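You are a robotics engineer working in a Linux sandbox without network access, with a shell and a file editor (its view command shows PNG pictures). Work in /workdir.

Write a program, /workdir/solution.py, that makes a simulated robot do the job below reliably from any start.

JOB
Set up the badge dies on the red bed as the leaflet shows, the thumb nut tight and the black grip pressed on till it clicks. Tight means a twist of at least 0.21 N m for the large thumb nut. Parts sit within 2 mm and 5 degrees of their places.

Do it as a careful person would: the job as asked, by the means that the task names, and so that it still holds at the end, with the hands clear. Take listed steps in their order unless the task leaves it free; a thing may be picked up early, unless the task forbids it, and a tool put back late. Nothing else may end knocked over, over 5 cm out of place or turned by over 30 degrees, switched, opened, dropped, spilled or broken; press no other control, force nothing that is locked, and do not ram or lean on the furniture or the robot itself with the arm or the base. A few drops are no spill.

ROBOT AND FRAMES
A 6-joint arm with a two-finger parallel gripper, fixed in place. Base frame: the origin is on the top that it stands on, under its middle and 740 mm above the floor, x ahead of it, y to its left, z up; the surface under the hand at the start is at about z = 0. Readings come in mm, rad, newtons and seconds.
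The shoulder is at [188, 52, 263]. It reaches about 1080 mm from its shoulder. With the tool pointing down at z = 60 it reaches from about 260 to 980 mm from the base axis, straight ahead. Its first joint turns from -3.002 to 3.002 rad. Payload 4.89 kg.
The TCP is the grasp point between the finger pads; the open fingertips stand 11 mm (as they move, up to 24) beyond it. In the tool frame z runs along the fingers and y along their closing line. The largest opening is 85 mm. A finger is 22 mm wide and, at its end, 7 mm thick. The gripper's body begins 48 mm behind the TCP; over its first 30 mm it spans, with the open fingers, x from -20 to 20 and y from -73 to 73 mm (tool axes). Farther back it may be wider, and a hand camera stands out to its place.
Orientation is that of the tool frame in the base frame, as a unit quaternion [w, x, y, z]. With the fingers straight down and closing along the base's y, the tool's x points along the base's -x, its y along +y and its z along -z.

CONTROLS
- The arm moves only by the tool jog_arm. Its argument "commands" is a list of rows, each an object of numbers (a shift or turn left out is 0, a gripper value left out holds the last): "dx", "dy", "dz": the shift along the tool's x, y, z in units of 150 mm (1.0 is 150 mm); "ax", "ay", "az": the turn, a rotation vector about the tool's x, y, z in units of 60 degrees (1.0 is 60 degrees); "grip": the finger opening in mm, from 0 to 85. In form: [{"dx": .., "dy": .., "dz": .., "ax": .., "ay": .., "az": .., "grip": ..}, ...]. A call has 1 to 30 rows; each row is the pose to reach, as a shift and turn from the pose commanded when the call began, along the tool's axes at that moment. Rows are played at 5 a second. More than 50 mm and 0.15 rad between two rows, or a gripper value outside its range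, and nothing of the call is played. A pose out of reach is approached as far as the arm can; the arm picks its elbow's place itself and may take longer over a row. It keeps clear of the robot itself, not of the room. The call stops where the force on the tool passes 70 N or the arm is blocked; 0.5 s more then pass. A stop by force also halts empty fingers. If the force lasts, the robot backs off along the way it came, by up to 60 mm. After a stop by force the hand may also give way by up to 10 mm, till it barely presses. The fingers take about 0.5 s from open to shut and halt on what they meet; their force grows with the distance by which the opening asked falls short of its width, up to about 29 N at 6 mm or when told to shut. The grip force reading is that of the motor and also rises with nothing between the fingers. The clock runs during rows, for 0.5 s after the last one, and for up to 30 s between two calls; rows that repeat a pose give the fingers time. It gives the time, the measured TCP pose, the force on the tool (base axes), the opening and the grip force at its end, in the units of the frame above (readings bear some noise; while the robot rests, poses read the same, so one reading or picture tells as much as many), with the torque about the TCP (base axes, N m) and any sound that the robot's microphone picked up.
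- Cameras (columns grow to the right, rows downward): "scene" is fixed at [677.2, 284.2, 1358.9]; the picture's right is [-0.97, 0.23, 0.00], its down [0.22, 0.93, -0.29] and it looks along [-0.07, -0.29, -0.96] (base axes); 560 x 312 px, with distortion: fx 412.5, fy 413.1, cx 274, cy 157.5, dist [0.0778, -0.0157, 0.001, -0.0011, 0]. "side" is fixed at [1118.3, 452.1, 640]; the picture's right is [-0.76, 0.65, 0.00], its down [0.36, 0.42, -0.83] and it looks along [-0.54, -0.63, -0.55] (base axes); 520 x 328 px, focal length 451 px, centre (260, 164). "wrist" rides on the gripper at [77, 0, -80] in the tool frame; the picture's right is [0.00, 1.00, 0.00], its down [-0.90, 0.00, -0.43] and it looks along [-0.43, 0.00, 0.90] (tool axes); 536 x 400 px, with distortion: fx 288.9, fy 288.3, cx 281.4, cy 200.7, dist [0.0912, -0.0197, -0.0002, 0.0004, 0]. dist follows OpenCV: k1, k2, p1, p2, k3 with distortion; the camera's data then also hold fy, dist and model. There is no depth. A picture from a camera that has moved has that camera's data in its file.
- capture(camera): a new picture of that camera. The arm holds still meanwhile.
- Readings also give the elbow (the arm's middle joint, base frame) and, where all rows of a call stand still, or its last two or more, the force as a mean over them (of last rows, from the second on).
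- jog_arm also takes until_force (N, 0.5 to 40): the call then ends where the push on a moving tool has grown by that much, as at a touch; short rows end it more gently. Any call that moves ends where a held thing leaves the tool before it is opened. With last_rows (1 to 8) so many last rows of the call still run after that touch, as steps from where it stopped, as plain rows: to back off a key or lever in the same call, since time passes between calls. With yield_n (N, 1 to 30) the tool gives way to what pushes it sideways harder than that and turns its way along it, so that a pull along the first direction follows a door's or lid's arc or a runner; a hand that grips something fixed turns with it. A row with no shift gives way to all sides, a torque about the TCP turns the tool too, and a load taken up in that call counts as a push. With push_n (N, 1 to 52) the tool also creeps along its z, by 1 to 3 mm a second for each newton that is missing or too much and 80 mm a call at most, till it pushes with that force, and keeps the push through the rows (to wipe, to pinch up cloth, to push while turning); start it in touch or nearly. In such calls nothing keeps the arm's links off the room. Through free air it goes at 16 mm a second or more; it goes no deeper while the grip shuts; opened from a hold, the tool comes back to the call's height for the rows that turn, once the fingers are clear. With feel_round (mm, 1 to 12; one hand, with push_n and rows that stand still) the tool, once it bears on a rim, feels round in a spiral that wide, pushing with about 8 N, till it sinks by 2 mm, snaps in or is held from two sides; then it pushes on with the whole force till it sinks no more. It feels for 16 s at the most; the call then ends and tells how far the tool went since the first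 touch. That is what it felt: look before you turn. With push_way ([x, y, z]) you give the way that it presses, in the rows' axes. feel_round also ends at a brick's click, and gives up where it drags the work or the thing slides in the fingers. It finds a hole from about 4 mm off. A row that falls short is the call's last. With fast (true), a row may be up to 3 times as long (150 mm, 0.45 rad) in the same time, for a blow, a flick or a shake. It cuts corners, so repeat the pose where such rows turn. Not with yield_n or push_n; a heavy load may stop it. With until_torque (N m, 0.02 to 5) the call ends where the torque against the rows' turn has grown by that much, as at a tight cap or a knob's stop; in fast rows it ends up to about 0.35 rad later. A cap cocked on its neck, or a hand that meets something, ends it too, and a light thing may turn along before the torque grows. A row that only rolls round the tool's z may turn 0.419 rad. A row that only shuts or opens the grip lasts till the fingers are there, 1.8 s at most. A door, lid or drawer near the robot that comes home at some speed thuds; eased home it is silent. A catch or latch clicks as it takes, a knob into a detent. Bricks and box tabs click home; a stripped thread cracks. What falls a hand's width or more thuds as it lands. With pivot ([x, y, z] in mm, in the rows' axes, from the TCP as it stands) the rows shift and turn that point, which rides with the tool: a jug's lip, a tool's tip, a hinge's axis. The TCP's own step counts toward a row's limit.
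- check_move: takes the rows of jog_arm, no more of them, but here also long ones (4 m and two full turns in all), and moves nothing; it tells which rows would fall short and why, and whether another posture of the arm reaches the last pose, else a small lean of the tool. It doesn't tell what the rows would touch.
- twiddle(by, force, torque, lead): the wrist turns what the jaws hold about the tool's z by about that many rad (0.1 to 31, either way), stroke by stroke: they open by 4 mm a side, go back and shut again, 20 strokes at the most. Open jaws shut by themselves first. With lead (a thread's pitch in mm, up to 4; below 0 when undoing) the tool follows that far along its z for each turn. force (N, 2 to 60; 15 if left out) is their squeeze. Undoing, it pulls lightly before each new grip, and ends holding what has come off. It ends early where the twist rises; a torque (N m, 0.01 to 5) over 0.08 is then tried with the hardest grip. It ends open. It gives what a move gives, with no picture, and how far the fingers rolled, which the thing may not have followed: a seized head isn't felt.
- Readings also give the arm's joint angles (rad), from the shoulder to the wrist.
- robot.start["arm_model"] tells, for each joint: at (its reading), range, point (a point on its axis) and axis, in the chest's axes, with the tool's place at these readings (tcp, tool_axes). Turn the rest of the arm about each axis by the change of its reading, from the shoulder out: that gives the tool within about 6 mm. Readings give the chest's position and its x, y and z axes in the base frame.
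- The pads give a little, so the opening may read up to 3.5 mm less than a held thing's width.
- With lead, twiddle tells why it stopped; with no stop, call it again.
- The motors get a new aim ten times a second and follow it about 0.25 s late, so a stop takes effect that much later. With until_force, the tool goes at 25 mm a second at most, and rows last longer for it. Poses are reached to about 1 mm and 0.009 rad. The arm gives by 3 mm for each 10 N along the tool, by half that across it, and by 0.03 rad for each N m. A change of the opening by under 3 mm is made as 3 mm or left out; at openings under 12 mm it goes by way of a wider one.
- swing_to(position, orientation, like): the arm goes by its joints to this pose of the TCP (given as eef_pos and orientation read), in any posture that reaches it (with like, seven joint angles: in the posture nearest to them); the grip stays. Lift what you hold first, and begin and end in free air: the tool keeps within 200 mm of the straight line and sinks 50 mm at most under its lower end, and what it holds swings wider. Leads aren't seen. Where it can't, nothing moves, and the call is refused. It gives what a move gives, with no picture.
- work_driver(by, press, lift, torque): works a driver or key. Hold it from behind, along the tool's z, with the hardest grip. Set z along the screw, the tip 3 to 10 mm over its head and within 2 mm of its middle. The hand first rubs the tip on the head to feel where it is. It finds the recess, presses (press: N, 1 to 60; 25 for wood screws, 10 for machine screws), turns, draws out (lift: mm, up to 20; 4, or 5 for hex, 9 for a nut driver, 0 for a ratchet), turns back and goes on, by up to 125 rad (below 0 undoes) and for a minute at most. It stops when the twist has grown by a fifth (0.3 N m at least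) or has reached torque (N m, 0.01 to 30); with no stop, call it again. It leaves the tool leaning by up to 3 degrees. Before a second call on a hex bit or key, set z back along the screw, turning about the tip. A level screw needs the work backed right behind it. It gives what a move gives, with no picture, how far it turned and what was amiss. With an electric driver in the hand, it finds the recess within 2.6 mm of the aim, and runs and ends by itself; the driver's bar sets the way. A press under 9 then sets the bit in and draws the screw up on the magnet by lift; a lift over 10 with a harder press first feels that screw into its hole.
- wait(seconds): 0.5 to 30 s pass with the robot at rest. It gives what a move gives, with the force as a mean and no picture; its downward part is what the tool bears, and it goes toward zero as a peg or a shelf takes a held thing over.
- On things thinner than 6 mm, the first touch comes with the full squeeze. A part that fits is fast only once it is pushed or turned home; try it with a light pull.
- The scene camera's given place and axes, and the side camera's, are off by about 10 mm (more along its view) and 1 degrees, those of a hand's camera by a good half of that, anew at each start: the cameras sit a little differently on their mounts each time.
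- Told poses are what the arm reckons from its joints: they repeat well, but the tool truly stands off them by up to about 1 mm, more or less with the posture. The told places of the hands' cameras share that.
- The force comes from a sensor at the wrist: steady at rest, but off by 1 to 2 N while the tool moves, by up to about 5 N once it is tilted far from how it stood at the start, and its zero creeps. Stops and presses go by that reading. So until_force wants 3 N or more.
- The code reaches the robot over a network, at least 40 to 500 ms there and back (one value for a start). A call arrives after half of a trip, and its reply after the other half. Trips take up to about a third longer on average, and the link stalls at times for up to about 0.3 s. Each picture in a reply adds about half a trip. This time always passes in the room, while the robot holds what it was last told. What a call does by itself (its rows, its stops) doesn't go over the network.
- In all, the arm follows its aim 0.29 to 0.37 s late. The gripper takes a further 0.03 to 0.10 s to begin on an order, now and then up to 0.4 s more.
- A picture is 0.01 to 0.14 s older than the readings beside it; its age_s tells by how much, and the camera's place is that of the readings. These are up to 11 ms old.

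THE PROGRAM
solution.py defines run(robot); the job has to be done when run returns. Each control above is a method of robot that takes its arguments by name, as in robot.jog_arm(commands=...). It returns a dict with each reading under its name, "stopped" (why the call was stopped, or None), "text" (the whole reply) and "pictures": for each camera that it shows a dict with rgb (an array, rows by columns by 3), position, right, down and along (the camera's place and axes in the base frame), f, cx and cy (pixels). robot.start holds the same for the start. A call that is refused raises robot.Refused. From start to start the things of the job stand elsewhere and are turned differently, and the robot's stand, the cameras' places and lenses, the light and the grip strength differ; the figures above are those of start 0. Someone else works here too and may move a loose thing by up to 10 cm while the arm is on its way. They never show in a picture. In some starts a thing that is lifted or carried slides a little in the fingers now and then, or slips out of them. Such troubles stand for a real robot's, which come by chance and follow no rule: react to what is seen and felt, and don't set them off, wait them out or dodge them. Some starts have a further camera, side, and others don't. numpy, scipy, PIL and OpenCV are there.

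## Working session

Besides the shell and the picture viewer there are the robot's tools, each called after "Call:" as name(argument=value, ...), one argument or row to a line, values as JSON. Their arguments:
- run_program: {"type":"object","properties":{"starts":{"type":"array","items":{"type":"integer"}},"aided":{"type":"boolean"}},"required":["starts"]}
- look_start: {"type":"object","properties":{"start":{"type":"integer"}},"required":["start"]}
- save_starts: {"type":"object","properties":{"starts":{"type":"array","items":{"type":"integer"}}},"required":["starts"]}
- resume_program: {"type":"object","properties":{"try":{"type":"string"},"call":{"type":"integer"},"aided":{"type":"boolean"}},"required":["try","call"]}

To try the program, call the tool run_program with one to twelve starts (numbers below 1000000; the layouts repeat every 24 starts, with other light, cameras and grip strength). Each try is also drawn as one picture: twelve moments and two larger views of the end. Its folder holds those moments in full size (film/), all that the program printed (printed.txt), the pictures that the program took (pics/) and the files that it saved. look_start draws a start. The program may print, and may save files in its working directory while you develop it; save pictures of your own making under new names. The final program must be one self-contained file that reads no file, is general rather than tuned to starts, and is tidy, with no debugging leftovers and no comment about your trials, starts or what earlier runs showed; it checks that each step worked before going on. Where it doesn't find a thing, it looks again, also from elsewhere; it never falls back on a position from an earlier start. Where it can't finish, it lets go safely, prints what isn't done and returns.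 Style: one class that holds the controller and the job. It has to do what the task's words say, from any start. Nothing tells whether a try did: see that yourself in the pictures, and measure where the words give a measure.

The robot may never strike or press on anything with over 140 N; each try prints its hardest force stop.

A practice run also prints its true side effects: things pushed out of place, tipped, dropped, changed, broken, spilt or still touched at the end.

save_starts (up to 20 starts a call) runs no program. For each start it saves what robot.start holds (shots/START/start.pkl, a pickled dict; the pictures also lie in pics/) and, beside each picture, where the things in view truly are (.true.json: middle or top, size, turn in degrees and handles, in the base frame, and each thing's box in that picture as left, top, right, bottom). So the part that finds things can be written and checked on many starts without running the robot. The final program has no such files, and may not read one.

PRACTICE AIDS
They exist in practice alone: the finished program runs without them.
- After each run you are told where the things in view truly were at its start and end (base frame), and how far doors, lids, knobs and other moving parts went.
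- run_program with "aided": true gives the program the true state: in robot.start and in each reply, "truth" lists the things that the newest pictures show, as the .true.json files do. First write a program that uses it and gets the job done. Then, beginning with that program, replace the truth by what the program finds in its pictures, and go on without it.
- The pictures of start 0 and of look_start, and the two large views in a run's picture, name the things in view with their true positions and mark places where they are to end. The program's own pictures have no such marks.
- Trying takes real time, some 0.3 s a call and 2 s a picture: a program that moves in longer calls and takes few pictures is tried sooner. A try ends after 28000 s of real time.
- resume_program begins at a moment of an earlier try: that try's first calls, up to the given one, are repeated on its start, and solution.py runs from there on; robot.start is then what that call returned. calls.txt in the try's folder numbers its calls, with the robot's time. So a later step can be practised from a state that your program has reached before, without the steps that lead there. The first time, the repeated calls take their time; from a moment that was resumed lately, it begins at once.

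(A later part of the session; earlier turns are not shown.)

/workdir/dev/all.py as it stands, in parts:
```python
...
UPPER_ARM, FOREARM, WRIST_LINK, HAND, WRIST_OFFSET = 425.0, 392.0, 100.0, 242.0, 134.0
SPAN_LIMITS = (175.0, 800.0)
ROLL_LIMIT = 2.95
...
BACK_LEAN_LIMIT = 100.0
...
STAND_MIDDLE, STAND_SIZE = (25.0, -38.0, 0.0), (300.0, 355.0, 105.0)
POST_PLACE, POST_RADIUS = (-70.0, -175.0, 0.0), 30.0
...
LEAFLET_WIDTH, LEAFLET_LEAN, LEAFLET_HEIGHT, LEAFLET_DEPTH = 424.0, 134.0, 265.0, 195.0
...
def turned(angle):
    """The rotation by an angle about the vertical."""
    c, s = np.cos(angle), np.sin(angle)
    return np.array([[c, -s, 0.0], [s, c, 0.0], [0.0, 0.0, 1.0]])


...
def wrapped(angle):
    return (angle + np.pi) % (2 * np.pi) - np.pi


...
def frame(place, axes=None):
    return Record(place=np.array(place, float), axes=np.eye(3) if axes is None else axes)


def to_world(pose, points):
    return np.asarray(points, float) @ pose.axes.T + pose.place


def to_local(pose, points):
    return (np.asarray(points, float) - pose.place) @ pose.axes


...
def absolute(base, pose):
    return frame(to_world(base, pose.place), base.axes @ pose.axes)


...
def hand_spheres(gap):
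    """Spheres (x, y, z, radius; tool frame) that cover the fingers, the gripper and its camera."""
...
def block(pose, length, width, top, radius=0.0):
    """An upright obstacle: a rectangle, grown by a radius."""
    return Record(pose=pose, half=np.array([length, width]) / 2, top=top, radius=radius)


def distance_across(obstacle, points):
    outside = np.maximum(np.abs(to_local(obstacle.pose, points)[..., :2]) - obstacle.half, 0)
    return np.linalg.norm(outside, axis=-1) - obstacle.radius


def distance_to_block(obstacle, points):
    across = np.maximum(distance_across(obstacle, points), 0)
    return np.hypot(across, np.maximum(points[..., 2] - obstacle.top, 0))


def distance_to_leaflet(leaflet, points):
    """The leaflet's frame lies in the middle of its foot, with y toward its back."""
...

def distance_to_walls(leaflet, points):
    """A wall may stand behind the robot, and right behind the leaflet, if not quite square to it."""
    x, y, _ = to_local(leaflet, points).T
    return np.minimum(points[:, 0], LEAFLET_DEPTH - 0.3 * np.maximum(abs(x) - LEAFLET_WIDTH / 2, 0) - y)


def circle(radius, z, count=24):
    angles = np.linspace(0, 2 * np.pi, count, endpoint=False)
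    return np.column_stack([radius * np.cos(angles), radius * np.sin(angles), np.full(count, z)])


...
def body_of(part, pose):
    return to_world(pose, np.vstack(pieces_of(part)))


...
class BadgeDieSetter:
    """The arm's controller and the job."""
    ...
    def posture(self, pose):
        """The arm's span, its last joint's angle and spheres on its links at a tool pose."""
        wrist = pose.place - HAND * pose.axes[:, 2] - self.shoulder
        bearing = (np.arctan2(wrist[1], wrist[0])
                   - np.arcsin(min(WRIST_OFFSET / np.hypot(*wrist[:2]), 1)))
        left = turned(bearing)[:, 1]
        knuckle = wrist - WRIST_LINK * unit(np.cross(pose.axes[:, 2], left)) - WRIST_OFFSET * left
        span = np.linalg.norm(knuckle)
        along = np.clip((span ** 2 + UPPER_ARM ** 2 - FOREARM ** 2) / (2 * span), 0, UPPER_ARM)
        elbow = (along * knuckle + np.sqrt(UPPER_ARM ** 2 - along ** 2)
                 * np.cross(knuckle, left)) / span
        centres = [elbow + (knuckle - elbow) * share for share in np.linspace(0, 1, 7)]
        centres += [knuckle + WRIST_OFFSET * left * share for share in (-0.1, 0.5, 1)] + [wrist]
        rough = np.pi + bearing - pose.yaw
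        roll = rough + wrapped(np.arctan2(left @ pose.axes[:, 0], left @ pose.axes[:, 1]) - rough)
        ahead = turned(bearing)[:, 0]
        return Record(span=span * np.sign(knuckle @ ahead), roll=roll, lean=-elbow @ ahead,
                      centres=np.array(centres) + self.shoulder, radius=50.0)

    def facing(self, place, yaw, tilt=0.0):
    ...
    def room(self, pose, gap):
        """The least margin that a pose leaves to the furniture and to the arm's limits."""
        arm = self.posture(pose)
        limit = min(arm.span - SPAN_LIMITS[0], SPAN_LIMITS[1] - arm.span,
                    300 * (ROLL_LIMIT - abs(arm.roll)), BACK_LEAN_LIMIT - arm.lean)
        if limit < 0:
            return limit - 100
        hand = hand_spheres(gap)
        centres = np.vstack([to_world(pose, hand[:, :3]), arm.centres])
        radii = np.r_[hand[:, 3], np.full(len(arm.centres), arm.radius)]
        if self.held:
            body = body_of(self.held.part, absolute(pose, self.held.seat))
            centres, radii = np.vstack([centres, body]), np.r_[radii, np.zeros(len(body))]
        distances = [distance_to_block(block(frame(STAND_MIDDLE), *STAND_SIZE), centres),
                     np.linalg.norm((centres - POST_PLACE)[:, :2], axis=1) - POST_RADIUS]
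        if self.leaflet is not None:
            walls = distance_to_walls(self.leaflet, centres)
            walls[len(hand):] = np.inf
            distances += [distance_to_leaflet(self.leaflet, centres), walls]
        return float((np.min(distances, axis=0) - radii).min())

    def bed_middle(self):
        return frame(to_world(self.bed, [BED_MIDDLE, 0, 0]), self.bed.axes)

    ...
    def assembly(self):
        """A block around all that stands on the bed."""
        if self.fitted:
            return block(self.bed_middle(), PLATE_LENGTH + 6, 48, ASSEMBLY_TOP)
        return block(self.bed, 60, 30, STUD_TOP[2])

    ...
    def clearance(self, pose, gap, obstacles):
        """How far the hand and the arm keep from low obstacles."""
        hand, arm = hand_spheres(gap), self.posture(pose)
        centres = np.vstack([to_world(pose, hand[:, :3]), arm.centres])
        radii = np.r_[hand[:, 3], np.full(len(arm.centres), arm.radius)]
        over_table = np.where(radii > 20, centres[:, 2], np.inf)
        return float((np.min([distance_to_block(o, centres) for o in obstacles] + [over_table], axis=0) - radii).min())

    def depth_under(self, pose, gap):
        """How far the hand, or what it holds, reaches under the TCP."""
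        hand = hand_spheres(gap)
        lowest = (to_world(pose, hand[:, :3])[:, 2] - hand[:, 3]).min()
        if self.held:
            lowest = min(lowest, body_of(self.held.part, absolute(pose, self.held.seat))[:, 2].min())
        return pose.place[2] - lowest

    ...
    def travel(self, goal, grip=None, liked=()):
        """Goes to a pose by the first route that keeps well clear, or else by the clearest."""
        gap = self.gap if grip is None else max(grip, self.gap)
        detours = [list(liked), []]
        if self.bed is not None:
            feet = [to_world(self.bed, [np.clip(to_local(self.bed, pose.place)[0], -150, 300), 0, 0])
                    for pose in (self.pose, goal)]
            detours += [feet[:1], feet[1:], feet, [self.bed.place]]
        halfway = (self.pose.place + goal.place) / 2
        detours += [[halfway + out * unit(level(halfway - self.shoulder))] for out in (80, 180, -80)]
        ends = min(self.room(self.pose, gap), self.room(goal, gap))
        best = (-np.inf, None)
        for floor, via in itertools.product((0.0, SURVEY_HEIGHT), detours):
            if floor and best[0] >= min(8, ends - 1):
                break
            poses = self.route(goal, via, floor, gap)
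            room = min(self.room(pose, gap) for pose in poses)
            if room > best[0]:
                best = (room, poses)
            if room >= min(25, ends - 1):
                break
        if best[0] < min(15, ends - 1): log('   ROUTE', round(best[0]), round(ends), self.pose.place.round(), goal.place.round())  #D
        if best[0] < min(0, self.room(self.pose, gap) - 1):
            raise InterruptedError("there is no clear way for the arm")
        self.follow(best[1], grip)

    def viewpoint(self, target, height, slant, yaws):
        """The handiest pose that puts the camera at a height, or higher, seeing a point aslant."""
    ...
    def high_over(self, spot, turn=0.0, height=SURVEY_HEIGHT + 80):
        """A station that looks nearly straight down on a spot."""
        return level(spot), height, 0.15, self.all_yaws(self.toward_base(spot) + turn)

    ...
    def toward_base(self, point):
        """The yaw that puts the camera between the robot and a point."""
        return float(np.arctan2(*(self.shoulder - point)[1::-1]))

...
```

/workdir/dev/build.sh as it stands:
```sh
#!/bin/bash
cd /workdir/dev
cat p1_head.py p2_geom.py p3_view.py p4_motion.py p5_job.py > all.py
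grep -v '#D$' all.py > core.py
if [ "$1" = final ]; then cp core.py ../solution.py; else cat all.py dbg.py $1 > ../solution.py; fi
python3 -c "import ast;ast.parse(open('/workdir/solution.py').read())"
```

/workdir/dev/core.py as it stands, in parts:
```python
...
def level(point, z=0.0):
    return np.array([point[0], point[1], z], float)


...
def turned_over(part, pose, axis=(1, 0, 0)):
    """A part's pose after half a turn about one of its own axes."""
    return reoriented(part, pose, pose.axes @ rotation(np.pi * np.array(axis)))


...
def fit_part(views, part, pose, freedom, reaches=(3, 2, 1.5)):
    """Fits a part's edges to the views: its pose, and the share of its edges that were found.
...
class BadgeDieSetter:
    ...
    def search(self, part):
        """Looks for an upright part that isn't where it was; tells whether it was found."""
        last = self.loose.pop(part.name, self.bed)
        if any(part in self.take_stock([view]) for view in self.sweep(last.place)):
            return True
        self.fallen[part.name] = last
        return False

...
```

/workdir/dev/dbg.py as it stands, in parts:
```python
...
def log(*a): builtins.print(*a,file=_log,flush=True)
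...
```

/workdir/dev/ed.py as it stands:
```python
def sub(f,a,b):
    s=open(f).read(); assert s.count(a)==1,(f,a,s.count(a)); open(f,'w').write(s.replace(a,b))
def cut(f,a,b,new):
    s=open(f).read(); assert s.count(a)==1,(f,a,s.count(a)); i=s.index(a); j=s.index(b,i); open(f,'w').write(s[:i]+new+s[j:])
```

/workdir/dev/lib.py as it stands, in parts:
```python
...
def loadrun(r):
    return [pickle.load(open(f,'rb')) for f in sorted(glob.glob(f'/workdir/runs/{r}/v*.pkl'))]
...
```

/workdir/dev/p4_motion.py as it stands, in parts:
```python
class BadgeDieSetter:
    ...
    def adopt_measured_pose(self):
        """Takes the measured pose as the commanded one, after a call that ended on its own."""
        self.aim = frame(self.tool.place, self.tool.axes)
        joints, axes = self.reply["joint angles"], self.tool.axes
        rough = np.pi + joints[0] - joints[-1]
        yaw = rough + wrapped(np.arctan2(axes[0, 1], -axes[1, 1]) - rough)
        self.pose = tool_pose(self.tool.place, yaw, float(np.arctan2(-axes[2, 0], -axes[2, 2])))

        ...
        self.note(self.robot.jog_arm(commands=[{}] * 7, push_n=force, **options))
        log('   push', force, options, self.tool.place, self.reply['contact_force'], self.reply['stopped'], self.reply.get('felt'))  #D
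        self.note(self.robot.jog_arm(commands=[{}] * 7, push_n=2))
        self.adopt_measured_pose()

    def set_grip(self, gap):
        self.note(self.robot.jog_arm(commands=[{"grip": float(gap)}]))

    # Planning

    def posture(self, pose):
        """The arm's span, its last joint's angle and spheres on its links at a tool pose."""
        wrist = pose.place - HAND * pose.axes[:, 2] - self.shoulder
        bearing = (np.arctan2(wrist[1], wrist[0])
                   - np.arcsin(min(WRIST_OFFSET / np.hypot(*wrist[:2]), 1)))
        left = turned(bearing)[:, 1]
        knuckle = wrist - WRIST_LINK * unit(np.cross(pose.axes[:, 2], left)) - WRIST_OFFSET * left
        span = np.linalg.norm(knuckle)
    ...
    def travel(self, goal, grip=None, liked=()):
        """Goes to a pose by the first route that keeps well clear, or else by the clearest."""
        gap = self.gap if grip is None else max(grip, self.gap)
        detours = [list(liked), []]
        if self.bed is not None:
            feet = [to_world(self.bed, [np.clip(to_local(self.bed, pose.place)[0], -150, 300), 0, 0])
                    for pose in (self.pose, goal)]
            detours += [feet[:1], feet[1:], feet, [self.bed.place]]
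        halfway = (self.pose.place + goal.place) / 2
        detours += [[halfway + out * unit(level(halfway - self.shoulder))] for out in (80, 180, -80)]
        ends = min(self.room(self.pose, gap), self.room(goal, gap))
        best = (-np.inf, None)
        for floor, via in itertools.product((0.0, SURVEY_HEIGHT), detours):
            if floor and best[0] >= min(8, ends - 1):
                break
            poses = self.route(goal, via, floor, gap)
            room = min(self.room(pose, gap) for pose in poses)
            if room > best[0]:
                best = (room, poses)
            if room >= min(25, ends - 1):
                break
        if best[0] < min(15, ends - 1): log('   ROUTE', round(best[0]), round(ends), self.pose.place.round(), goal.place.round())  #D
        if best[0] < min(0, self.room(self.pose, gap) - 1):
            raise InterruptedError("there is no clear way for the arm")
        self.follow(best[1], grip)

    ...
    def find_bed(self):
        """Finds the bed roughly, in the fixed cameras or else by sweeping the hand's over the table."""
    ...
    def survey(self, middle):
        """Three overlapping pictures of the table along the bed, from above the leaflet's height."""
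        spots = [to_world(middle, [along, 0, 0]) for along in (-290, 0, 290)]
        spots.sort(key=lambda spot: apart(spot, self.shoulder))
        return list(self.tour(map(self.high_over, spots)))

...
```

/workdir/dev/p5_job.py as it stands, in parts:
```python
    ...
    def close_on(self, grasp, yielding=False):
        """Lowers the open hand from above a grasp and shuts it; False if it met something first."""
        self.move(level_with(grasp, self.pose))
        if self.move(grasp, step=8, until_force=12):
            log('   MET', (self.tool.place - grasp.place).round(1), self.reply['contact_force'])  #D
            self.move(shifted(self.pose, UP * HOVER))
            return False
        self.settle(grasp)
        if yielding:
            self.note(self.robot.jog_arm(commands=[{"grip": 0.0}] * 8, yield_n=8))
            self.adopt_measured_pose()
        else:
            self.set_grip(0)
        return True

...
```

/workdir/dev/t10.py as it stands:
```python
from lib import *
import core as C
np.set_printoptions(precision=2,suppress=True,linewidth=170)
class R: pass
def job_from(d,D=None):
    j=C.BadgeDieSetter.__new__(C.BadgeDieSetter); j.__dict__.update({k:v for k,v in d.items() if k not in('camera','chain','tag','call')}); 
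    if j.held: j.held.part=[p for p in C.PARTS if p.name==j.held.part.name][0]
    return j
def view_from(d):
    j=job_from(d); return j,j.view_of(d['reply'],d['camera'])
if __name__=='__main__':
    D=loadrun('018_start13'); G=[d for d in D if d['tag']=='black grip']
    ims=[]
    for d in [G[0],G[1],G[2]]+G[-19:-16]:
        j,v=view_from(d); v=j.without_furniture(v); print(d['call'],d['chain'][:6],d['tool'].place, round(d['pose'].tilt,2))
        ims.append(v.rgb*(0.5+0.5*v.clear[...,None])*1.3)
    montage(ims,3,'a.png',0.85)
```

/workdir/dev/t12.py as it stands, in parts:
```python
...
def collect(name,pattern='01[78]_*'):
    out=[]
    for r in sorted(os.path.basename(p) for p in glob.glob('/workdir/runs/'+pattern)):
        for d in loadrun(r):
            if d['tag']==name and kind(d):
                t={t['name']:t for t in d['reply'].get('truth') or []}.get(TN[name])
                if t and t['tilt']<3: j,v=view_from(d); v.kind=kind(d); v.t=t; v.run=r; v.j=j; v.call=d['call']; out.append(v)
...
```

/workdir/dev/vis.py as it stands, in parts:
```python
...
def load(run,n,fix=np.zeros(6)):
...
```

```bash
cd /workdir; head -9 runs/023_start54/log.txt | cut -c1-1000; python3 - <<'E'
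import pickle,numpy as np
for n in range(100,120):
    s=pickle.load(open(f'/workdir/shots/{n}/start.pkl','rb')); print(n,s['eef_pos'],s['joint angles'])
E
```

```text
100 [391.0, -268.8, 323.9] [-1.002, -0.164, 0.0, 2.037, 1.873, 1.571, -1.002]
101 [546.3, -109.9, 311.4] [-0.494, 0.028, 0.0, 1.892, 1.922, 1.571, -0.494]
102 [120.7, -614.4, 354.1] [-1.691, 0.281, 0.0, 1.482, 1.763, 1.569, -1.691]
103 [567.4, -25.8, 307.4] [-0.318, 0.056, 0.0, 1.874, 1.932, 1.571, -0.316]
104 [356.9, -249.1, 344.3] [-1.051, -0.284, 0.0, 2.073, 1.789, 1.571, -1.051]
105 [387.7, -507.1, 352.3] [-1.222, 0.255, 0.0, 1.522, 1.777, 1.571, -1.22]
106 [467.0, -90.5, 338.5] [-0.546, -0.199, 0.0, 2.025, 1.826, 1.571, -0.548]
107 [489.6, -272.9, 361.1] [-0.833, 0.019, 0.0, 1.768, 1.787, 1.571, -0.829]
108 [540.7, -133.1, 322.8] [-0.541, 0.021, 0.0, 1.869, 1.89, 1.571, -0.539]
109 [387.7, -217.4, 321.8] [-0.934, -0.251, 0.0, 2.108, 1.855, 1.571, -0.934]
110 [212.1, -532.7, 308.8] [-1.538, 0.162, 0.0, 1.751, 1.911, 1.571, -1.538]
111 [521.5, 127.0, 273.4] [-0.016, 0.016, 0.0, 2.012, 2.032, 1.571, -0.017]
112 [571.2, 44.6, 294.0] [-0.178, 0.08, 0.0, 1.885, 1.967, 1.571, -0.176]
113 [555.1, -199.1, 317.4] [-0.635, 0.108, 0.0, 1.789, 1.897, 1.571, -0.635]
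114 [480.4, -379.5, 286.8] [-0.974, 0.213, 0.0, 1.751, 1.963, 1.571, -0.972]
115 [408.9, -395.3, 289.9] [-1.105, 0.115, 0.0, 1.857, 1.972, 1.571, -1.105]
116 [405.0, -183.5, 341.7] [-0.84, -0.274, 0.0, 2.072, 1.798, 1.571, -0.84]
117 [519.5, 74.3, 320.5] [-0.133, -0.059, 0.0, 1.953, 1.895, 1.571, -0.131]
118 [544.7, -6.6, 327.0] [-0.293, -0.019, 0.0, 1.897, 1.88, 1.573, -0.293]
119 [439.1, 170.9, 330.0] [0.094, -0.195, 0.0, 2.046, 1.852, 1.571, 0.096]head: cannot open 'runs/023_start54/log.txt' for reading: No such file or directory
```

```bash
cd /workdir; head -7 runs/024_start54/log.txt | cut -c1-800
```

```text
time: 0.0 | eef_pos: [-296.3, -717.2, 443.1] | orientation: [0.0, 0.0, 1.0, 0.0] | contact_force: [0.0, 0.0, 0.0] | ft_torque: [0.0, 0.0, 0.0] | finger_gap: 85.2 | grasp_force: 0.1 | joint angles: [-2.201, 0.88, 0.0, 0.295, 1.175, 1.571, -2.201] | elbow: [-126.9, -269.0, 534.1] | chest position: [-0.1, -0.2, 263.1] | chest axes: [[1.0, 0.0002, 0.0], [-0.0002, 1.0, 0.0], [0.0, 0.0, 1.0]]
ROWS [([-296.0, -717.0, 443.0], 3.14, 0.0, 808), ([-296.0, -717.0, 443.0], 3.14, 0.0, 808), ([-296.0, -717.0, 443.0], 3.14, 0.0, 808), ([-296.0, -717.0, 443.0], 3.14, 0.0, 808), ([-296.0, -717.0, 443.0], 3.14, 0.0, 808), ([-296.0, -717.0, 443.0], 3.14, -0.0, 808)]
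time: 1.9 | eef_pos: [-296.4, -717.1, 443.1] | orientation: [0.0, 0.0, 1.0, 0.0] | contact_force: [-0.1, 0.0, 0.1] | mean force: [-0.04, -0.04, 0.06] | ft_torque: [-0.01, -0.02, -0.01] | finger_gap: 85.2 | grasp_force: 0.1 | joint angles: [-2.201, 0.88, 0.0, 0.295, 1.175, 1.571, -2.201] | elbow: [-126.9, -269.0, 534.1] | joints allow a turn about the tool's z of: [5.236, -0.873] | chest position: [-0.1, -0.2, 263.1] | chest axes: [[1.0, 0.0, 0.0], [0.0, 1.0, 0.0], [0.0, 0.0, 1.0]]
ROWS [([-296.0, -717.0, 443.0], 3.14, 0.0, 808), ([-296.0, -717.0, 443.0], 3.14, 0.0, 808), ([-264.0, -709.0, 435.0], 3.05, 0.0, 786), ([-231.0, -701.0, 427.0], 2.96, 0.0, 764), ([-198.0, -693.0, 419.0], 2.87, 0.0, 743), ([-165.0, -685.0, 412.0], 2.78, 0.0, 723), ([-132.0, -677.0, 404.0], 2.69, 0.0, 704), ([-100.0, -669.0, 396.0], 2.6, 0.0, 686)]
time: 3.9 | eef_pos: [-290.7, -715.7, 441.7] | orientation: [0.0, 0.009, 1.0, 0.0] | contact_force: [-0.4, 0.0, -0.2] | ft_torque: [0.0, -0.07, 0.0] | finger_gap: 85.2 | grasp_force: 0.1 | joint angles: [-2.196, 0.852, 0.0, 0.351, 1.203, 1.571, -2.178] | elbow: [-121.1, -263.9, 542.9] | out of reach, approached as far as the arm can: row 3 (row 3: the arm would meet the robot's body; short by 29.0 mm and 0.07 rad) | joints allow a turn about the tool's z of: [5.236, -0.873] | chest position: [-0.1, -0.2, 263.1] | chest axes: [[1.0, 0.0, 0.0], [0.0, 1.0, 0.0], [0.0, 0.0, 1.0]]
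   SKIPPED the arm fell short [ 191.9 -582.2    0. ]
ROWS [([-291.0, -716.0, 442.0], 3.12, 0.0, 804), ([-291.0, -716.0, 442.0], 3.12, 0.0, 804), ([-257.0, -705.0, 433.0], 3.03, 0.0, 779), ([-223.0, -695.0, 425.0], 2.93, 0.0, 755), ([-189.0, -684.0, 417.0], 2.84, 0.0, 731), ([-155.0, -673.0, 408.0], 2.74, 0.0, 709), ([-121.0, -663.0, 400.0], 2.65, 0.0, 688), ([-88.0, -652.0, 392.0], 2.55, 0.0, 667)]
```

Call:
save_starts(
  starts=[126,150,174,198,222,246,270,294,318,342,366,390,414,438,462,486,510,534,558,582],
)

```text
shots/126: start.pkl, pics/000_scene.true.json, pics/000_wrist.true.json, pics/000_side.true.json
shots/150: start.pkl, pics/000_scene.true.json, pics/000_wrist.true.json, pics/000_side.true.json
shots/174: start.pkl, pics/000_scene.true.json, pics/000_wrist.true.json, pics/000_side.true.json
shots/198: start.pkl, pics/000_scene.true.json, pics/000_wrist.true.json, pics/000_side.true.json
shots/222: start.pkl, pics/000_scene.true.json, pics/000_wrist.true.json, pics/000_side.true.json
shots/246: start.pkl, pics/000_scene.true.json, pics/000_wrist.true.json, pics/000_side.true.json
shots/270: start.pkl, pics/000_scene.true.json, pics/000_wrist.true.json, pics/000_side.true.json
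shots/294: start.pkl, pics/000_scene.true.json, pics/000_wrist.true.json, pics/000_side.true.json
shots/318: start.pkl, pics/000_scene.true.json, pics/000_wrist.true.json, pics/000_side.true.json
shots/342: start.pkl, pics/000_scene.true.json, pics/000_wrist.true.json, pics/000_side.true.json
shots/366: start.pkl, pics/000_scene.true.json, pics/000_wrist.true.json, pics/000_side.true.json
shots/390: start.pkl, pics/000_scene.true.json, pics/000_wrist.true.json, pics/000_side.true.json
shots/414: start.pkl, pics/000_scene.true.json, pics/000_wrist.true.json, pics/000_side.true.json
shots/438: start.pkl, pics/000_scene.true.json, pics/000_wrist.true.json, pics/000_side.true.json
shots/462: start.pkl, pics/000_scene.true.json, pics/000_wrist.true.json, pics/000_side.true.json
shots/486: start.pkl, pics/000_scene.true.json, pics/000_wrist.true.json, pics/000_side.true.json
shots/510: start.pkl, pics/000_scene.true.json, pics/000_wrist.true.json, pics/000_side.true.json
shots/534: start.pkl, pics/000_scene.true.json, pics/000_wrist.true.json, pics/000_side.true.json
shots/558: start.pkl, pics/000_scene.true.json, pics/000_wrist.true.json, pics/000_side.true.json
shots/582: start.pkl, pics/000_scene.true.json, pics/000_wrist.true.json, pics/000_side.true.json
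```

Call:
save_starts(
  starts=[120,121,122,123,124,125,127,128,129,130,131,132,133,134,135,136,137,138,139,140],
)

```text
shots/120: start.pkl, pics/000_scene.true.json, pics/000_wrist.true.json, pics/000_side.true.json
shots/121: start.pkl, pics/000_scene.true.json, pics/000_wrist.true.json, pics/000_side.true.json
shots/122: start.pkl, pics/000_scene.true.json, pics/000_wrist.true.json, pics/000_side.true.json
shots/123: start.pkl, pics/000_scene.true.json, pics/000_wrist.true.json, pics/000_side.true.json
shots/124: start.pkl, pics/000_scene.true.json, pics/000_wrist.true.json, pics/000_side.true.json
shots/125: start.pkl, pics/000_scene.true.json, pics/000_wrist.true.json, pics/000_side.true.json
shots/127: start.pkl, pics/000_scene.true.json, pics/000_wrist.true.json, pics/000_side.true.json
shots/128: start.pkl, pics/000_scene.true.json, pics/000_wrist.true.json, pics/000_side.true.json
shots/129: start.pkl, pics/000_scene.true.json, pics/000_wrist.true.json, pics/000_side.true.json
shots/130: start.pkl, pics/000_scene.true.json, pics/000_wrist.true.json, pics/000_side.true.json
shots/131: start.pkl, pics/000_scene.true.json, pics/000_wrist.true.json, pics/000_side.true.json
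shots/132: start.pkl, pics/000_scene.true.json, pics/000_wrist.true.json, pics/000_side.true.json
shots/133: start.pkl, pics/000_scene.true.json, pics/000_wrist.true.json, pics/000_side.true.json
shots/134: start.pkl, pics/000_scene.true.json, pics/000_wrist.true.json, pics/000_side.true.json
shots/135: start.pkl, pics/000_scene.true.json, pics/000_wrist.true.json, pics/000_side.true.json
shots/136: start.pkl, pics/000_scene.true.json, pics/000_wrist.true.json, pics/000_side.true.json
shots/137: start.pkl, pics/000_scene.true.json, pics/000_wrist.true.json, pics/000_side.true.json
shots/138: start.pkl, pics/000_scene.true.json, pics/000_wrist.true.json, pics/000_side.true.json
shots/139: start.pkl, pics/000_scene.true.json, pics/000_wrist.true.json, pics/000_side.true.json
shots/140: start.pkl, pics/000_scene.true.json, pics/000_wrist.true.json, pics/000_side.true.json
```

```bash
cd /workdir; python3 - <<'E'
import pickle,numpy as np
for n in list(range(126,600,24))+[n for n in range(120,141) if n!=126]:
    s=pickle.load(open(f'/workdir/shots/{n}/start.pkl','rb')); print(n,np.round(s['eef_pos']),np.round(s['joint angles'],2)[[0,1,3]],end=' | ')
E
```

```text
126 [ 103. -476.  282.] [-1.77  0.    2.  ] | 150 [ 286. -351.  340.] [-1.32 -0.2   2.02] | 174 [ 250. -461.  294.] [-1.45  0.04  1.92] | 198 [ -36. -540.  254.] [-1.99  0.2   1.86] | 222 [ 290. -450.  319.] [-1.37  0.04  1.86] | 246 [ 283. -494.  309.] [-1.4   0.13  1.78] | 270 [ 173. -569.  281.] [-1.61  0.25  1.72] | 294 [ 202. -418.  264.] [-1.55 -0.06  2.11] | 318 [-240. -738.  443.] [-2.13  0.85  0.35] | 342 [ 415. -178.  287.] [-0.81 -0.21  2.17] | 366 [ 522. -321.  260.] [-0.85  0.23  1.8 ] | 390 [  34. -479.  357.] [-1.91 -0.05  1.85] | 414 [  37. -559.  269.] [-1.86  0.21  1.8 ] | 438 [-108. -768.  354.]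 [-1.96  0.73  0.8 ] | 462 [ 122. -468.  343.] [-1.73 -0.06  1.9 ] | 486 [ 432. -300.  269.] [-0.96  0.02  2.02] | 510 [ 225. -473.  340.] [-1.51  0.01  1.83] | 534 [ 218. -451.  345.] [-1.52 -0.05  1.88] | 558 [-142. -763.  292.] [-2.    0.74  0.93] | 582 [ 451. -326.  277.] [-0.96  0.09  1.92] | 120 [526. 144. 307.] [0.02 0.   1.93] | 121 [488.  95. 331.] [-0.09 -0.14  2.  ] | 122 [ 494. -242.  336.] [-0.78  0.    1.85] | 123 [ 178. -418.  291.] [-1.61 -0.11  2.08] | 124 [ 519. -145.  286.] [-0.59  0.01  1.98] | 125 [510.  29. 300.] [-0.24 -0.08  2.03] | 127 [ 552. -314.  336.] [-0.8   0.21  1.62] | 128 [ 532. -184.  362.] [-0.64  0.02  1.77] | 129 [559. 132. 308.] [-0.    0.07  1.85] | 130 [ 330. -493.  324.] [-1.31  0.17  1.71] | 131 [ 400. -185.  350.] [-0.85 -0.29  2.06] | 132 [572.  22. 269.] [-0.22  0.11  1.92] | 133 [484. -35. 335.] [-0.4  -0.17  2.02] | 134 [524. 150. 350.] [ 0.03 -0.03  1.84] | 135 [ 276. -444.  268.] [-1.39  0.06  1.98] | 136 [ 369. -253.  274.] [-1.03 -0.19  2.19] | 137 [ 352. -289.  261.] [-1.11 -0.14  2.19] | 138 [ 554. -133.  313.] [-0.53  0.06  1.86] | 139 [459. -50. 268.] [-0.47 -0.18  2.2 ] | 140 [ 498. -206.  323.] [-0.72 -0.02  1.91] | 
```

```bash
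cd /workdir/dev && python3 - <<'E'
from ed import *
cut('p2_geom.py','def distance_to_walls(','def circle','''def distance_to_walls(leaflet, points):
    """Walls may stand at the robot's end of the table, and at a slant right behind the leaflet."""
    x, y, _ = to_local(leaflet, points).T
    lengthwise = np.round(leaflet.axes[:, 0])
    return np.minimum(points @ lengthwise * np.sign(leaflet.place @ lengthwise),
                      LEAFLET_DEPTH - 0.3 * np.maximum(abs(x) - LEAFLET_WIDTH / 2, 0) - y)


''')
sub('p4_motion.py','''                      centres=np.array(centres) + self.shoulder, radius=50.0)
''','''                      centres=np.array(centres) + self.shoulder)

    def spheres(self, pose, gap):
        """The centres and radii of spheres on the hand and the arm, and which are on the hand."""
        hand, arm = hand_spheres(gap), self.posture(pose).centres
        radii = np.r_[hand[:, 3], ELBOW_RADIUS, np.full(len(arm) - 1, LINK_RADIUS)]
        return np.vstack([to_world(pose, hand[:, :3]), arm]), radii, radii < LINK_RADIUS
''')
cut('p4_motion.py','''        arm = self.posture(pose)
        limit =''','    def bed_middle','''        arm, longest = self.posture(pose), max(SPAN_LIMITS[1], self.posture(self.pose).span + 1)
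        limit = min(arm.span - SPAN_LIMITS[0], longest - arm.span,
                    300 * (ROLL_LIMIT - abs(arm.roll)), BACK_LEAN_LIMIT - arm.lean)
        if limit < 0:
            return limit - 100
        centres, radii, on_hand = self.spheres(pose, gap)
        margins = [self.distance_to_furniture(centres) - radii]
        if self.leaflet is not None:
            margins.append((distance_to_walls(self.leaflet, centres) - radii)[on_hand])
        if self.held:
            margins.append(self.distance_to_furniture(self.held_body(pose)))
        return float(np.concatenate(margins).min())

    def distance_to_furniture(self, points):
        distances = [distance_to_block(block(frame(STAND_MIDDLE), *STAND_SIZE), points),
                     np.linalg.norm((points - POST_PLACE)[:, :2], axis=1) - POST_RADIUS]
        if self.leaflet is not None:
            distances.append(distance_to_leaflet(self.leaflet, points))
        return np.min(distances, axis=0)

    def held_body(self, pose):
        """Points on the held part, with the tool at a pose."""
        return body_of(self.held.part, absolute(pose, self.held.seat))

''')
sub('p4_motion.py','''        hand, arm = hand_spheres(gap), self.posture(pose)
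        centres = np.vstack([to_world(pose, hand[:, :3]), arm.centres])
        radii = np.r_[hand[:, 3], np.full(len(arm.centres), arm.radius)]
''','''        centres, radii, _ = self.spheres(pose, gap)
''')
sub('p4_motion.py','min(lowest, body_of(self.held.part, absolute(pose, self.held.seat))[:, 2].min())','min(lowest, self.held_body(pose)[:, 2].min())')
sub('p4_motion.py','''            body = body_of(self.held.part, absolute(pose, self.held.seat))
            near = distance_across(self.assembly(), body).min() - 60 * abs(np.sin(pose.tilt))
''','''            near = distance_across(self.assembly(), self.held_body(pose)).min()
            near -= 60 * abs(np.sin(pose.tilt))
''')
sub('p4_motion.py','''        ends = min(self.room(self.pose''','''        swing = np.sign(wrapped(self.toward_base(goal.place) - self.toward_base(self.pose.place)))
        detours.append([self.shoulder + turned(swing * turn) @ (self.pose.place - self.shoulder)
                        for turn in (0.1, 0.2, 0.4)])
        ends = min(self.room(self.pose''')
sub('p1_head.py','SPAN_LIMITS =','ELBOW_RADIUS, LINK_RADIUS = 70.0, 50.0\nSPAN_LIMITS =')
E
./build.sh; cat > t26.py <<'E'
from lib import *
import all as C
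C.log=print
class R: pass
for n in [54]+list(range(126,600,24)):
    r=R(); r.start=pickle.load(open(f'/workdir/shots/{n}/start.pkl','rb')); j=C.BadgeDieSetter(r)
    j.follow=lambda poses,grip=None: print(n,len(poses),[round(j.room(p,85)) for p in poses[:14]])
    try: j.travel(j.viewpoint(*j.high_over([191,-582,0])))
    except InterruptedError as e: print(n,e)
E
python3 t26.py; cat > x3.py <<'E'
import numpy as np
def run(robot):
    print(robot.start['text'])
    for g in (44,41,38,35,32,0):
        o=robot.jog_arm(commands=[{'grip':g}]); print(g,o['stopped'],o['eef_pos'],o['contact_force'],o['finger_gap'],o['grasp_force'])
E
cp x3.py ../solution.py; grep -B4 -A3 'passed its limit' ../runs/022_start{49,56}/log.txt | cut -c1-200
```

```text
   ROUTE 2 10 [-296. -717.  443.] [ 194. -597.  325.]
54 22 [10, 10, 4, 3, 2, 4, 7, 9, 15, 22, 32, 19, 8, 4]
126 15 [16, 16, 19, 23, 30, 33, 35, 39, 44, 46, 45, 41, 41, 41]
150 15 [91, 91, 85, 79, 75, 72, 68, 63, 60, 59, 52, 41, 41, 41]
174 15 [72, 72, 68, 66, 63, 62, 61, 60, 57, 53, 47, 42, 42, 42]
198 16 [-29, -26, -26, -19, -13, -5, 3, 12, 22, 32, 37, 41, 41, 41]
222 15 [83, 83, 79, 76, 73, 70, 68, 65, 60, 55, 48, 42, 42, 42]
246 15 [81, 81, 78, 75, 71, 68, 64, 59, 55, 50, 46, 41, 41, 41]
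270 15 [46, 46, 46, 46, 46, 45, 44, 43, 43, 42, 42, 41, 41, 41]
294 16 [56, 56, 56, 54, 52, 53, 55, 52, 51, 53, 53, 48, 42, 42]
   ROUTE 1 4 [-240. -738.  443.] [ 194. -597.  325.]
318 21 [4, 4, 1, 2, 4, 9, 13, 17, 24, 32, 42, 31, 20, 15]
342 19 [135, 135, 133, 127, 120, 113, 106, 99, 93, 87, 79, 72, 66, 63]
366 18 [117, 116, 116, 110, 106, 102, 99, 95, 90, 84, 78, 70, 61, 52]
390 15 [-11, -11, -3, 1, 9, 19, 24, 29, 35, 44, 45, 41, 41, 41]
414 15 [-4, -4, 2, 8, 14, 21, 28, 34, 37, 40, 41, 42, 42, 42]
438 16 [-10, -10, -9, -5, 1, 8, 7, 4, 6, 12, 20, 30, 41, 41]
462 15 [25, 25, 26, 28, 34, 38, 38, 41, 45, 48, 46, 42, 42, 42]
486 16 [121, 121, 121, 116, 109, 101, 94, 86, 80, 73, 65, 53, 41, 41]
510 15 [63, 63, 62, 59, 57, 56, 56, 57, 55, 52, 47, 41, 41, 41]
534 15 [59, 59, 59, 60, 58, 55, 54, 54, 56, 53, 48, 41, 41, 41]
   ROUTE -14 -13 [-142. -763.  292.] [ 194. -597.  325.]
558 there is no clear way for the arm
582 16 [112, 112, 111, 109, 106, 102, 96, 89, 81, 72, 63, 52, 42, 42]
../runs/022_start49/log.txt-flat die
../runs/022_start49/log.txt-   stock [('green ring', 1.0), ('flat die', 0.91), ('black grip', 0.87)]
../runs/022_start49/log.txt-   grasp 0.0 tilt 0 opening 49.6
../runs/022_start49/log.txt-   hover share 0.93 0.92 [ 246.5 -286.     1.3] T[246, -287, 13] y112 t0
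../runs/022_start49/log.txt:   [140] jog_arm [] stopped in row 1: the force on the tool passed its limit at 70 N (the readings are from after the stop) [246.1, -286.0, 31.4] 34.7
../runs/022_start49/log.txt-   gripped 34.7 0.97 [-0.18  0.26 30.08]
../runs/022_start49/log.txt-   hold 34.7 -0.7 0.99 0.97 T[610, -349, 50] y113 t0 off[-1.   0.4  0.9]
../runs/022_start49/log.txt-   touch -0.6 [0.2, 0.1, -1.6] [ 0.1  0.1 -0.6]
--
../runs/022_start56/log.txt-flat die
../runs/022_start56/log.txt-   stock [('flat die', 0.9), ('green ring', 0.86)]
../runs/022_start56/log.txt-   grasp 0.2 tilt 0 opening 49.6
../runs/022_start56/log.txt-   hover share 1.0 1.0 [ 295.5 -195.6    0.4] T[296, -195, 13] y136 t0
../runs/022_start56/log.txt:   [91] jog_arm [] stopped in row 1: the force on the tool passed its limit at 70 N (the readings are from after the stop) [296.3, -195.5, 33.6] 34.4
../runs/022_start56/log.txt-   gripped 34.4 1.0 [ 0.32  0.19 33.24]
../runs/022_start56/log.txt-   hold 34.4 -2.3 1.03 1.0 T[575, -89, 52] y106 t0 off[-0.2  0.2  2.6]
../runs/022_start56/log.txt-   touch 0.1 [-0.6, -0.1, -2.1] [ 0.2 -0.2 -0.1]
```

Call:
resume_program(
  try="022_start56",
  call=90,
)

```text
start 56: the program ran to its end; ended at 322 s after 6 calls; force stops 0; side effects: die flat is still touched; picture: runs/028_start56/film.png
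truly, at the start (base frame, mm): die plate middle [439.0, -81.0, 12.0], turned -160.0 degrees; nylon collar middle [642.0, -246.0, 6.0], turned 64.0 degrees; flat die middle [296.0, -195.0, 13.0], turned 136.0 degrees; blue die ring middle [779.0, -20.0, 8.0], turned 89.0 degrees; cupped die middle [688.0, -178.0, 13.0], turned 124.0 degrees; green die ring middle [380.0, -275.0, 8.0], turned -114.0 degrees; large thumb nut middle [560.0, -253.0, 8.0], turned -6.0 degrees; plate grip middle [476.0, -291.0, 13.0], turned 115.0 degrees; leaflet middle [600.0, -484.0, 133.0], turned -173.0 degrees
truly, at the end (base frame, mm): die plate middle [507.0, -181.0, 28.0], turned -173.0 degrees; nylon collar middle [522.0, -180.0, 34.0], turned 80.0 degrees; flat die middle [296.0, -195.0, 13.0], turned 136.0 degrees; blue die ring middle [779.0, -20.0, 8.0], turned 89.0 degrees; cupped die middle [688.0, -178.0, 13.0], turned 124.0 degrees; green die ring middle [380.0, -275.0, 8.0], turned -114.0 degrees; large thumb nut middle [522.0, -180.0, 47.0], turned 30.0 degrees; plate grip middle [476.0, -291.0, 13.0], turned 115.0 degrees; leaflet middle [600.0, -484.0, 133.0], turned -173.0 degrees
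time: 312.0
eef_pos: [295.7, -195.2, 31.1]
orientation: [0.0, -0.317, 0.948, 0.0]
contact_force: [0.1, -0.3, 0.6]
ft_torque: [0.05, 0.0, 0.01]
finger_gap: 50.4
grasp_force: 0.1
joint angles: [-1.145, 0.34, 0.0, 2.717, 3.058, 1.571, -1.792]
elbow: [124.9, -126.1, 664.0]
joints allow a turn about the tool's z of: [4.712, -1.222]
chest position: [-0.1, 0.1, 263.1]
chest axes: [[1.0, 0.0, 0.0], [0.0, 1.0, 0.0], [0.0, 0.0, 1.0]]
44 None [295.7, -195.1, 31.1] [0.1, -0.4, 0.5] 44.4 0.1
41 None [295.7, -195.1, 31.1] [-0.1, -0.2, 0.6] 41.2 0.1
38 None [295.7, -195.1, 31.0] [0.1, -0.1, 0.5] 38.4 0.0
35 None [295.7, -195.1, 31.0] [-0.1, -0.5, 0.5] 35.2 0.7
32 None [295.7, -195.1, 31.0] [0.5, -0.1, 0.6] 34.4 17.7
0 None [295.7, -195.2, 30.9] [-1.6, 3.0, 10.0] 34.4 28.5
```

```bash
cd /workdir/dev && python3 - <<'E'
from ed import *
sub('p4_motion.py','if best[0] < min(0, self.room(self.pose, gap) - 1):','if best[0] < min(0, self.room(self.pose, gap) - 4):')
sub('p4_motion.py','''    # Planning
''','''    def squeeze(self, yielding=False):
        """Shuts the fingers in small steps, so that they meet the part gently."""
        rows = [{"grip": float(gap)} for gap in self.gap - np.arange(4, 24, 4) if gap > 12]
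        if yielding:
            self.note(self.robot.jog_arm(commands=rows + [{"grip": 0.0}] * 6, yield_n=8))
        else:
            self.note(self.robot.jog_arm(commands=rows + [{"grip": 0.0}]))
        if yielding or self.reply["stopped"]:
            self.adopt_measured_pose()
            self.set_grip(0)

    # Planning
''')
sub('p5_job.py','''        if yielding:
            self.note(self.robot.jog_arm(commands=[{"grip": 0.0}] * 8, yield_n=8))
            self.adopt_measured_pose()
        else:
            self.set_grip(0)
''','''        self.squeeze(yielding)
''')
E
cat > x2.py <<'E'
class T(BadgeDieSetter):
    def note(s,r):
        for l in r['text'].split('\n'):
            if 'out of reach' in l: log(l,r['elbow'])
        return super().note(r)
    def run(s): m=s.find_bed(); log(m.place,len(s.survey(m)))
JOB=T
E
./build.sh x2.py
```

```text
(no output)
```

Call:
run_program(
  starts=[54,198,318,558],
  aided=true,
)

```text
start 54: the program ran to its end; ended at 26 s after 11 calls; force stops 0; side effects: none; picture: runs/029_start54/film.png
truly, at the start (base frame, mm): die plate middle [286.0, -721.0, 12.0], turned -99.0 degrees; nylon collar middle [18.0, -381.0, 6.0], turned -154.0 degrees; flat die middle [189.0, -829.0, 13.0], turned -88.0 degrees; blue die ring middle [366.0, -281.0, 8.0], turned 156.0 degrees; cupped die middle [273.0, -391.0, 13.0], turned -14.0 degrees; green die ring middle [106.0, -514.0, 8.0], turned 108.0 degrees; large thumb nut middle [269.0, -287.0, 8.0], turned 33.0 degrees; plate grip middle [49.0, -756.0, 13.0], turned -136.0 degrees
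truly, at the end (base frame, mm): die plate middle [286.0, -721.0, 12.0], turned -99.0 degrees; nylon collar middle [18.0, -381.0, 6.0], turned -154.0 degrees; flat die middle [189.0, -829.0, 13.0], turned -88.0 degrees; blue die ring middle [366.0, -281.0, 8.0], turned 156.0 degrees; cupped die middle [273.0, -391.0, 13.0], turned -14.0 degrees; green die ring middle [106.0, -514.0, 8.0], turned 108.0 degrees; large thumb nut middle [269.0, -287.0, 8.0], turned 33.0 degrees; plate grip middle [49.0, -756.0, 13.0], turned -136.0 degrees

start 198: the program ran to its end; ended at 23 s after 11 calls; force stops 0; side effects: none; picture: runs/029_start198/film.png
truly, at the start (base frame, mm): die plate middle [286.0, -721.0, 12.0], turned -99.0 degrees; nylon collar middle [18.0, -381.0, 6.0], turned -154.0 degrees; flat die middle [189.0, -829.0, 13.0], turned -88.0 degrees; blue die ring middle [366.0, -281.0, 8.0], turned 156.0 degrees; cupped die middle [273.0, -391.0, 13.0], turned -14.0 degrees; green die ring middle [106.0, -514.0, 8.0], turned 108.0 degrees; large thumb nut middle [269.0, -287.0, 8.0], turned 33.0 degrees; plate grip middle [49.0, -756.0, 13.0], turned -136.0 degrees
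truly, at the end (base frame, mm): die plate middle [286.0, -721.0, 12.0], turned -99.0 degrees; nylon collar middle [18.0, -381.0, 6.0], turned -154.0 degrees; flat die middle [189.0, -829.0, 13.0], turned -88.0 degrees; blue die ring middle [366.0, -281.0, 8.0], turned 156.0 degrees; cupped die middle [273.0, -391.0, 13.0], turned -14.0 degrees; green die ring middle [106.0, -514.0, 8.0], turned 108.0 degrees; large thumb nut middle [269.0, -287.0, 8.0], turned 33.0 degrees; plate grip middle [49.0, -756.0, 13.0], turned -136.0 degrees

start 318: the program ran to its end; ended at 27 s after 11 calls; force stops 0; side effects: none; picture: runs/029_start318/film.png
truly, at the start (base frame, mm): die plate middle [286.0, -721.0, 12.0], turned -99.0 degrees; nylon collar middle [18.0, -381.0, 6.0], turned -154.0 degrees; flat die middle [189.0, -829.0, 13.0], turned -88.0 degrees; blue die ring middle [366.0, -281.0, 8.0], turned 156.0 degrees; cupped die middle [273.0, -391.0, 13.0], turned -14.0 degrees; green die ring middle [106.0, -514.0, 8.0], turned 108.0 degrees; large thumb nut middle [269.0, -287.0, 8.0], turned 33.0 degrees; plate grip middle [49.0, -756.0, 13.0], turned -136.0 degrees
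truly, at the end (base frame, mm): die plate middle [286.0, -721.0, 12.0], turned -99.0 degrees; nylon collar middle [18.0, -381.0, 6.0], turned -154.0 degrees; flat die middle [189.0, -829.0, 13.0], turned -88.0 degrees; blue die ring middle [366.0, -281.0, 8.0], turned 156.0 degrees; cupped die middle [273.0, -391.0, 13.0], turned -14.0 degrees; green die ring middle [106.0, -514.0, 8.0], turned 108.0 degrees; large thumb nut middle [269.0, -287.0, 8.0], turned 33.0 degrees; plate grip middle [49.0, -756.0, 13.0], turned -136.0 degrees

start 558: the program ran to its end; ended at 24 s after 11 calls; force stops 0; side effects: none; picture: runs/029_start558/film.png
truly, at the start (base frame, mm): die plate middle [286.0, -721.0, 12.0], turned -99.0 degrees; nylon collar middle [18.0, -381.0, 6.0], turned -154.0 degrees; flat die middle [189.0, -829.0, 13.0], turned -88.0 degrees; blue die ring middle [366.0, -281.0, 8.0], turned 156.0 degrees; cupped die middle [273.0, -391.0, 13.0], turned -14.0 degrees; green die ring middle [106.0, -514.0, 8.0], turned 108.0 degrees; large thumb nut middle [269.0, -287.0, 8.0], turned 33.0 degrees; plate grip middle [49.0, -756.0, 13.0], turned -136.0 degrees
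truly, at the end (base frame, mm): die plate middle [286.0, -721.0, 12.0], turned -99.0 degrees; nylon collar middle [18.0, -381.0, 6.0], turned -154.0 degrees; flat die middle [189.0, -829.0, 13.0], turned -88.0 degrees; blue die ring middle [366.0, -281.0, 8.0], turned 156.0 degrees; cupped die middle [273.0, -391.0, 13.0], turned -14.0 degrees; green die ring middle [106.0, -514.0, 8.0], turned 108.0 degrees; large thumb nut middle [269.0, -287.0, 8.0], turned 33.0 degrees; plate grip middle [49.0, -756.0, 13.0], turned -136.0 degrees
```

```bash
cd /workdir/runs; for d in $(ls -td * | head -4); do echo $d; cat $d/log.txt | cut -c1-250; done
```

```text
029_start54
   ROUTE 2 10 [-296. -717.  443.] [ 195. -598.  325.]
[ 188.9 -579.2    0. ] 3
calls 11 pictures 4 cpu 2 time 25.1
029_start318
   ROUTE 1 4 [-240. -738.  443.] [ 195. -610.  325.]
[ 180.  -588.1    0. ] 3
calls 11 pictures 4 cpu 2 time 25.9
029_start558
[ 186.1 -584.9    0. ] 3
calls 11 pictures 4 cpu 2 time 23.5
029_start198
[ 185.8 -576.1    0. ] 3
calls 11 pictures 4 cpu 2 time 22.8
```

```bash
cd /workdir/runs; cat > /tmp/h.py <<'E'
import glob,re,sys,numpy as np
R={}
for f in sum([glob.glob(p+'*/log.txt') for p in sys.argv[1:]],[]):
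    part=None
    for l in open(f):
        if not l.startswith(' '): part=l.strip()
        if l.startswith('   hold'):
            a=l.split(); m=re.search(r'off\[(.*)\]',l); off=[float(x) for x in m.group(1).split()] if m else [0,0,0]
            if np.abs(off).max()>2.2: print(f[:12],part,l.strip())
            else: R.setdefault(part,[]).append([float(a[2]),float(a[3])/min(1,float(a[4]))])
for k,a in R.items(): a=np.array(a); print(k,len(a),'drop',np.percentile(a[:,0],[0,10,50,90,100]).round(1),'ratio',np.percentile(a[:,1],[0,10,50]).round(2))
E
python3 /tmp/h.py 017 018 020 022; cd ../dev; cat > t27.py <<'E'
from t12 import *
for name in ('thumb nut','flat die','cupped die'):
    P=[p for p in C.PARTS if p.name==name][0]; out=[]
    for pat in ('01[78]_*','022_*'):
      for v in collect(name,pat):
        if v.kind=='above': a=v
        if v.kind=='hover' and a.t['centre']==v.t['centre']:
            p=C.frame(C.level(v.t['centre'])); out.append([C.fit_part([a,v],P,q,f)[1] for q,f in ((p,C.SLIDE_AND_RISE),(C.turned_over(P,p),C.SLIDE))])
    out=np.array(out); print(name,out.min(0),out.max(0),np.sort(out[:,0]-out[:,1])[:8])
D={d['call']:d for d in loadrun('019_start8')}; V=[view_from(d)[1] for c,d in D.items() if 222<c<232]; p=C.frame([532.5,-280.8,0])
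print(len(V),[C.fit_part(V[-2:],C.NUT,q,f)[1] for q,f in ((p,C.SLIDE_AND_RISE),(C.turned_over(C.NUT,p),C.SLIDE))])
E
python3 t27.py
```

```text
017_start4/l black grip hold 21.6 -3.4 0.31 0.81 T[464, -174, 67] y-33 t2 off[-12.3  -0.6  -1.9]
018_start16/ cupped die hold 34.3 3.3 0.82 0.73 T[490, -189, 65] y-41 t0 off[-0.8  0.9 -4.1]
018_start14/ green ring hold 46.3 4.0 0.74 0.67 T[463, -269, 69] y-20 t0 off[-0.4  0.8 -3.9]
022_start56/ flat die hold 34.4 -2.3 1.03 1.0 T[575, -89, 52] y106 t0 off[-0.2  0.2  2.6]
022_start58/ black grip hold 21.7 -4.5 0.87 0.89 T[457, -349, 46] y120 t1 off[-10.1  -0.2  -3.1]
plate 31 drop [-0.8 -0.6  0.   0.4  0.8] ratio [0.92 0.97 1.01]
nylon collar 32 drop [-1.7 -1.5 -0.4  0.3  0.5] ratio [0.53 0.6  0.85]
thumb nut 30 drop [-0.7 -0.4  0.1  0.5  0.5] ratio [0.98 0.99 1.02]
flat die 28 drop [-0.7 -0.4  0.   0.5  0.7] ratio [0.89 0.95 1.01]
cupped die 28 drop [-1.4 -0.7 -0.2  0.5  0.9] ratio [0.85 0.91 1.08]
blue ring 29 drop [-0.6 -0.4  0.   0.3  0.6] ratio [0.94 0.97 1.06]
green ring 28 drop [-0.6 -0.3 -0.1  0.6  0.7] ratio [0.75 0.87 1.01]
black grip 27 drop [-1.5 -0.3  0.1  0.4  0.5] ratio [1.   1.09 1.39]
thumb nut [0.75 0.28] [1.  0.5] [0.31 0.4  0.42 0.43 0.45 0.45 0.46 0.47]
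flat die [0.7  0.03] [1.   0.37] [0.61 0.62 0.62 0.62 0.65 0.66 0.72 0.73]
cupped die [0.59 0.03] [0.94 0.25] [0.53 0.57 0.58 0.6  0.62 0.62 0.62 0.63]
3 [np.float64(0.8695652173913043), np.float64(0.8203883495145631)]
```

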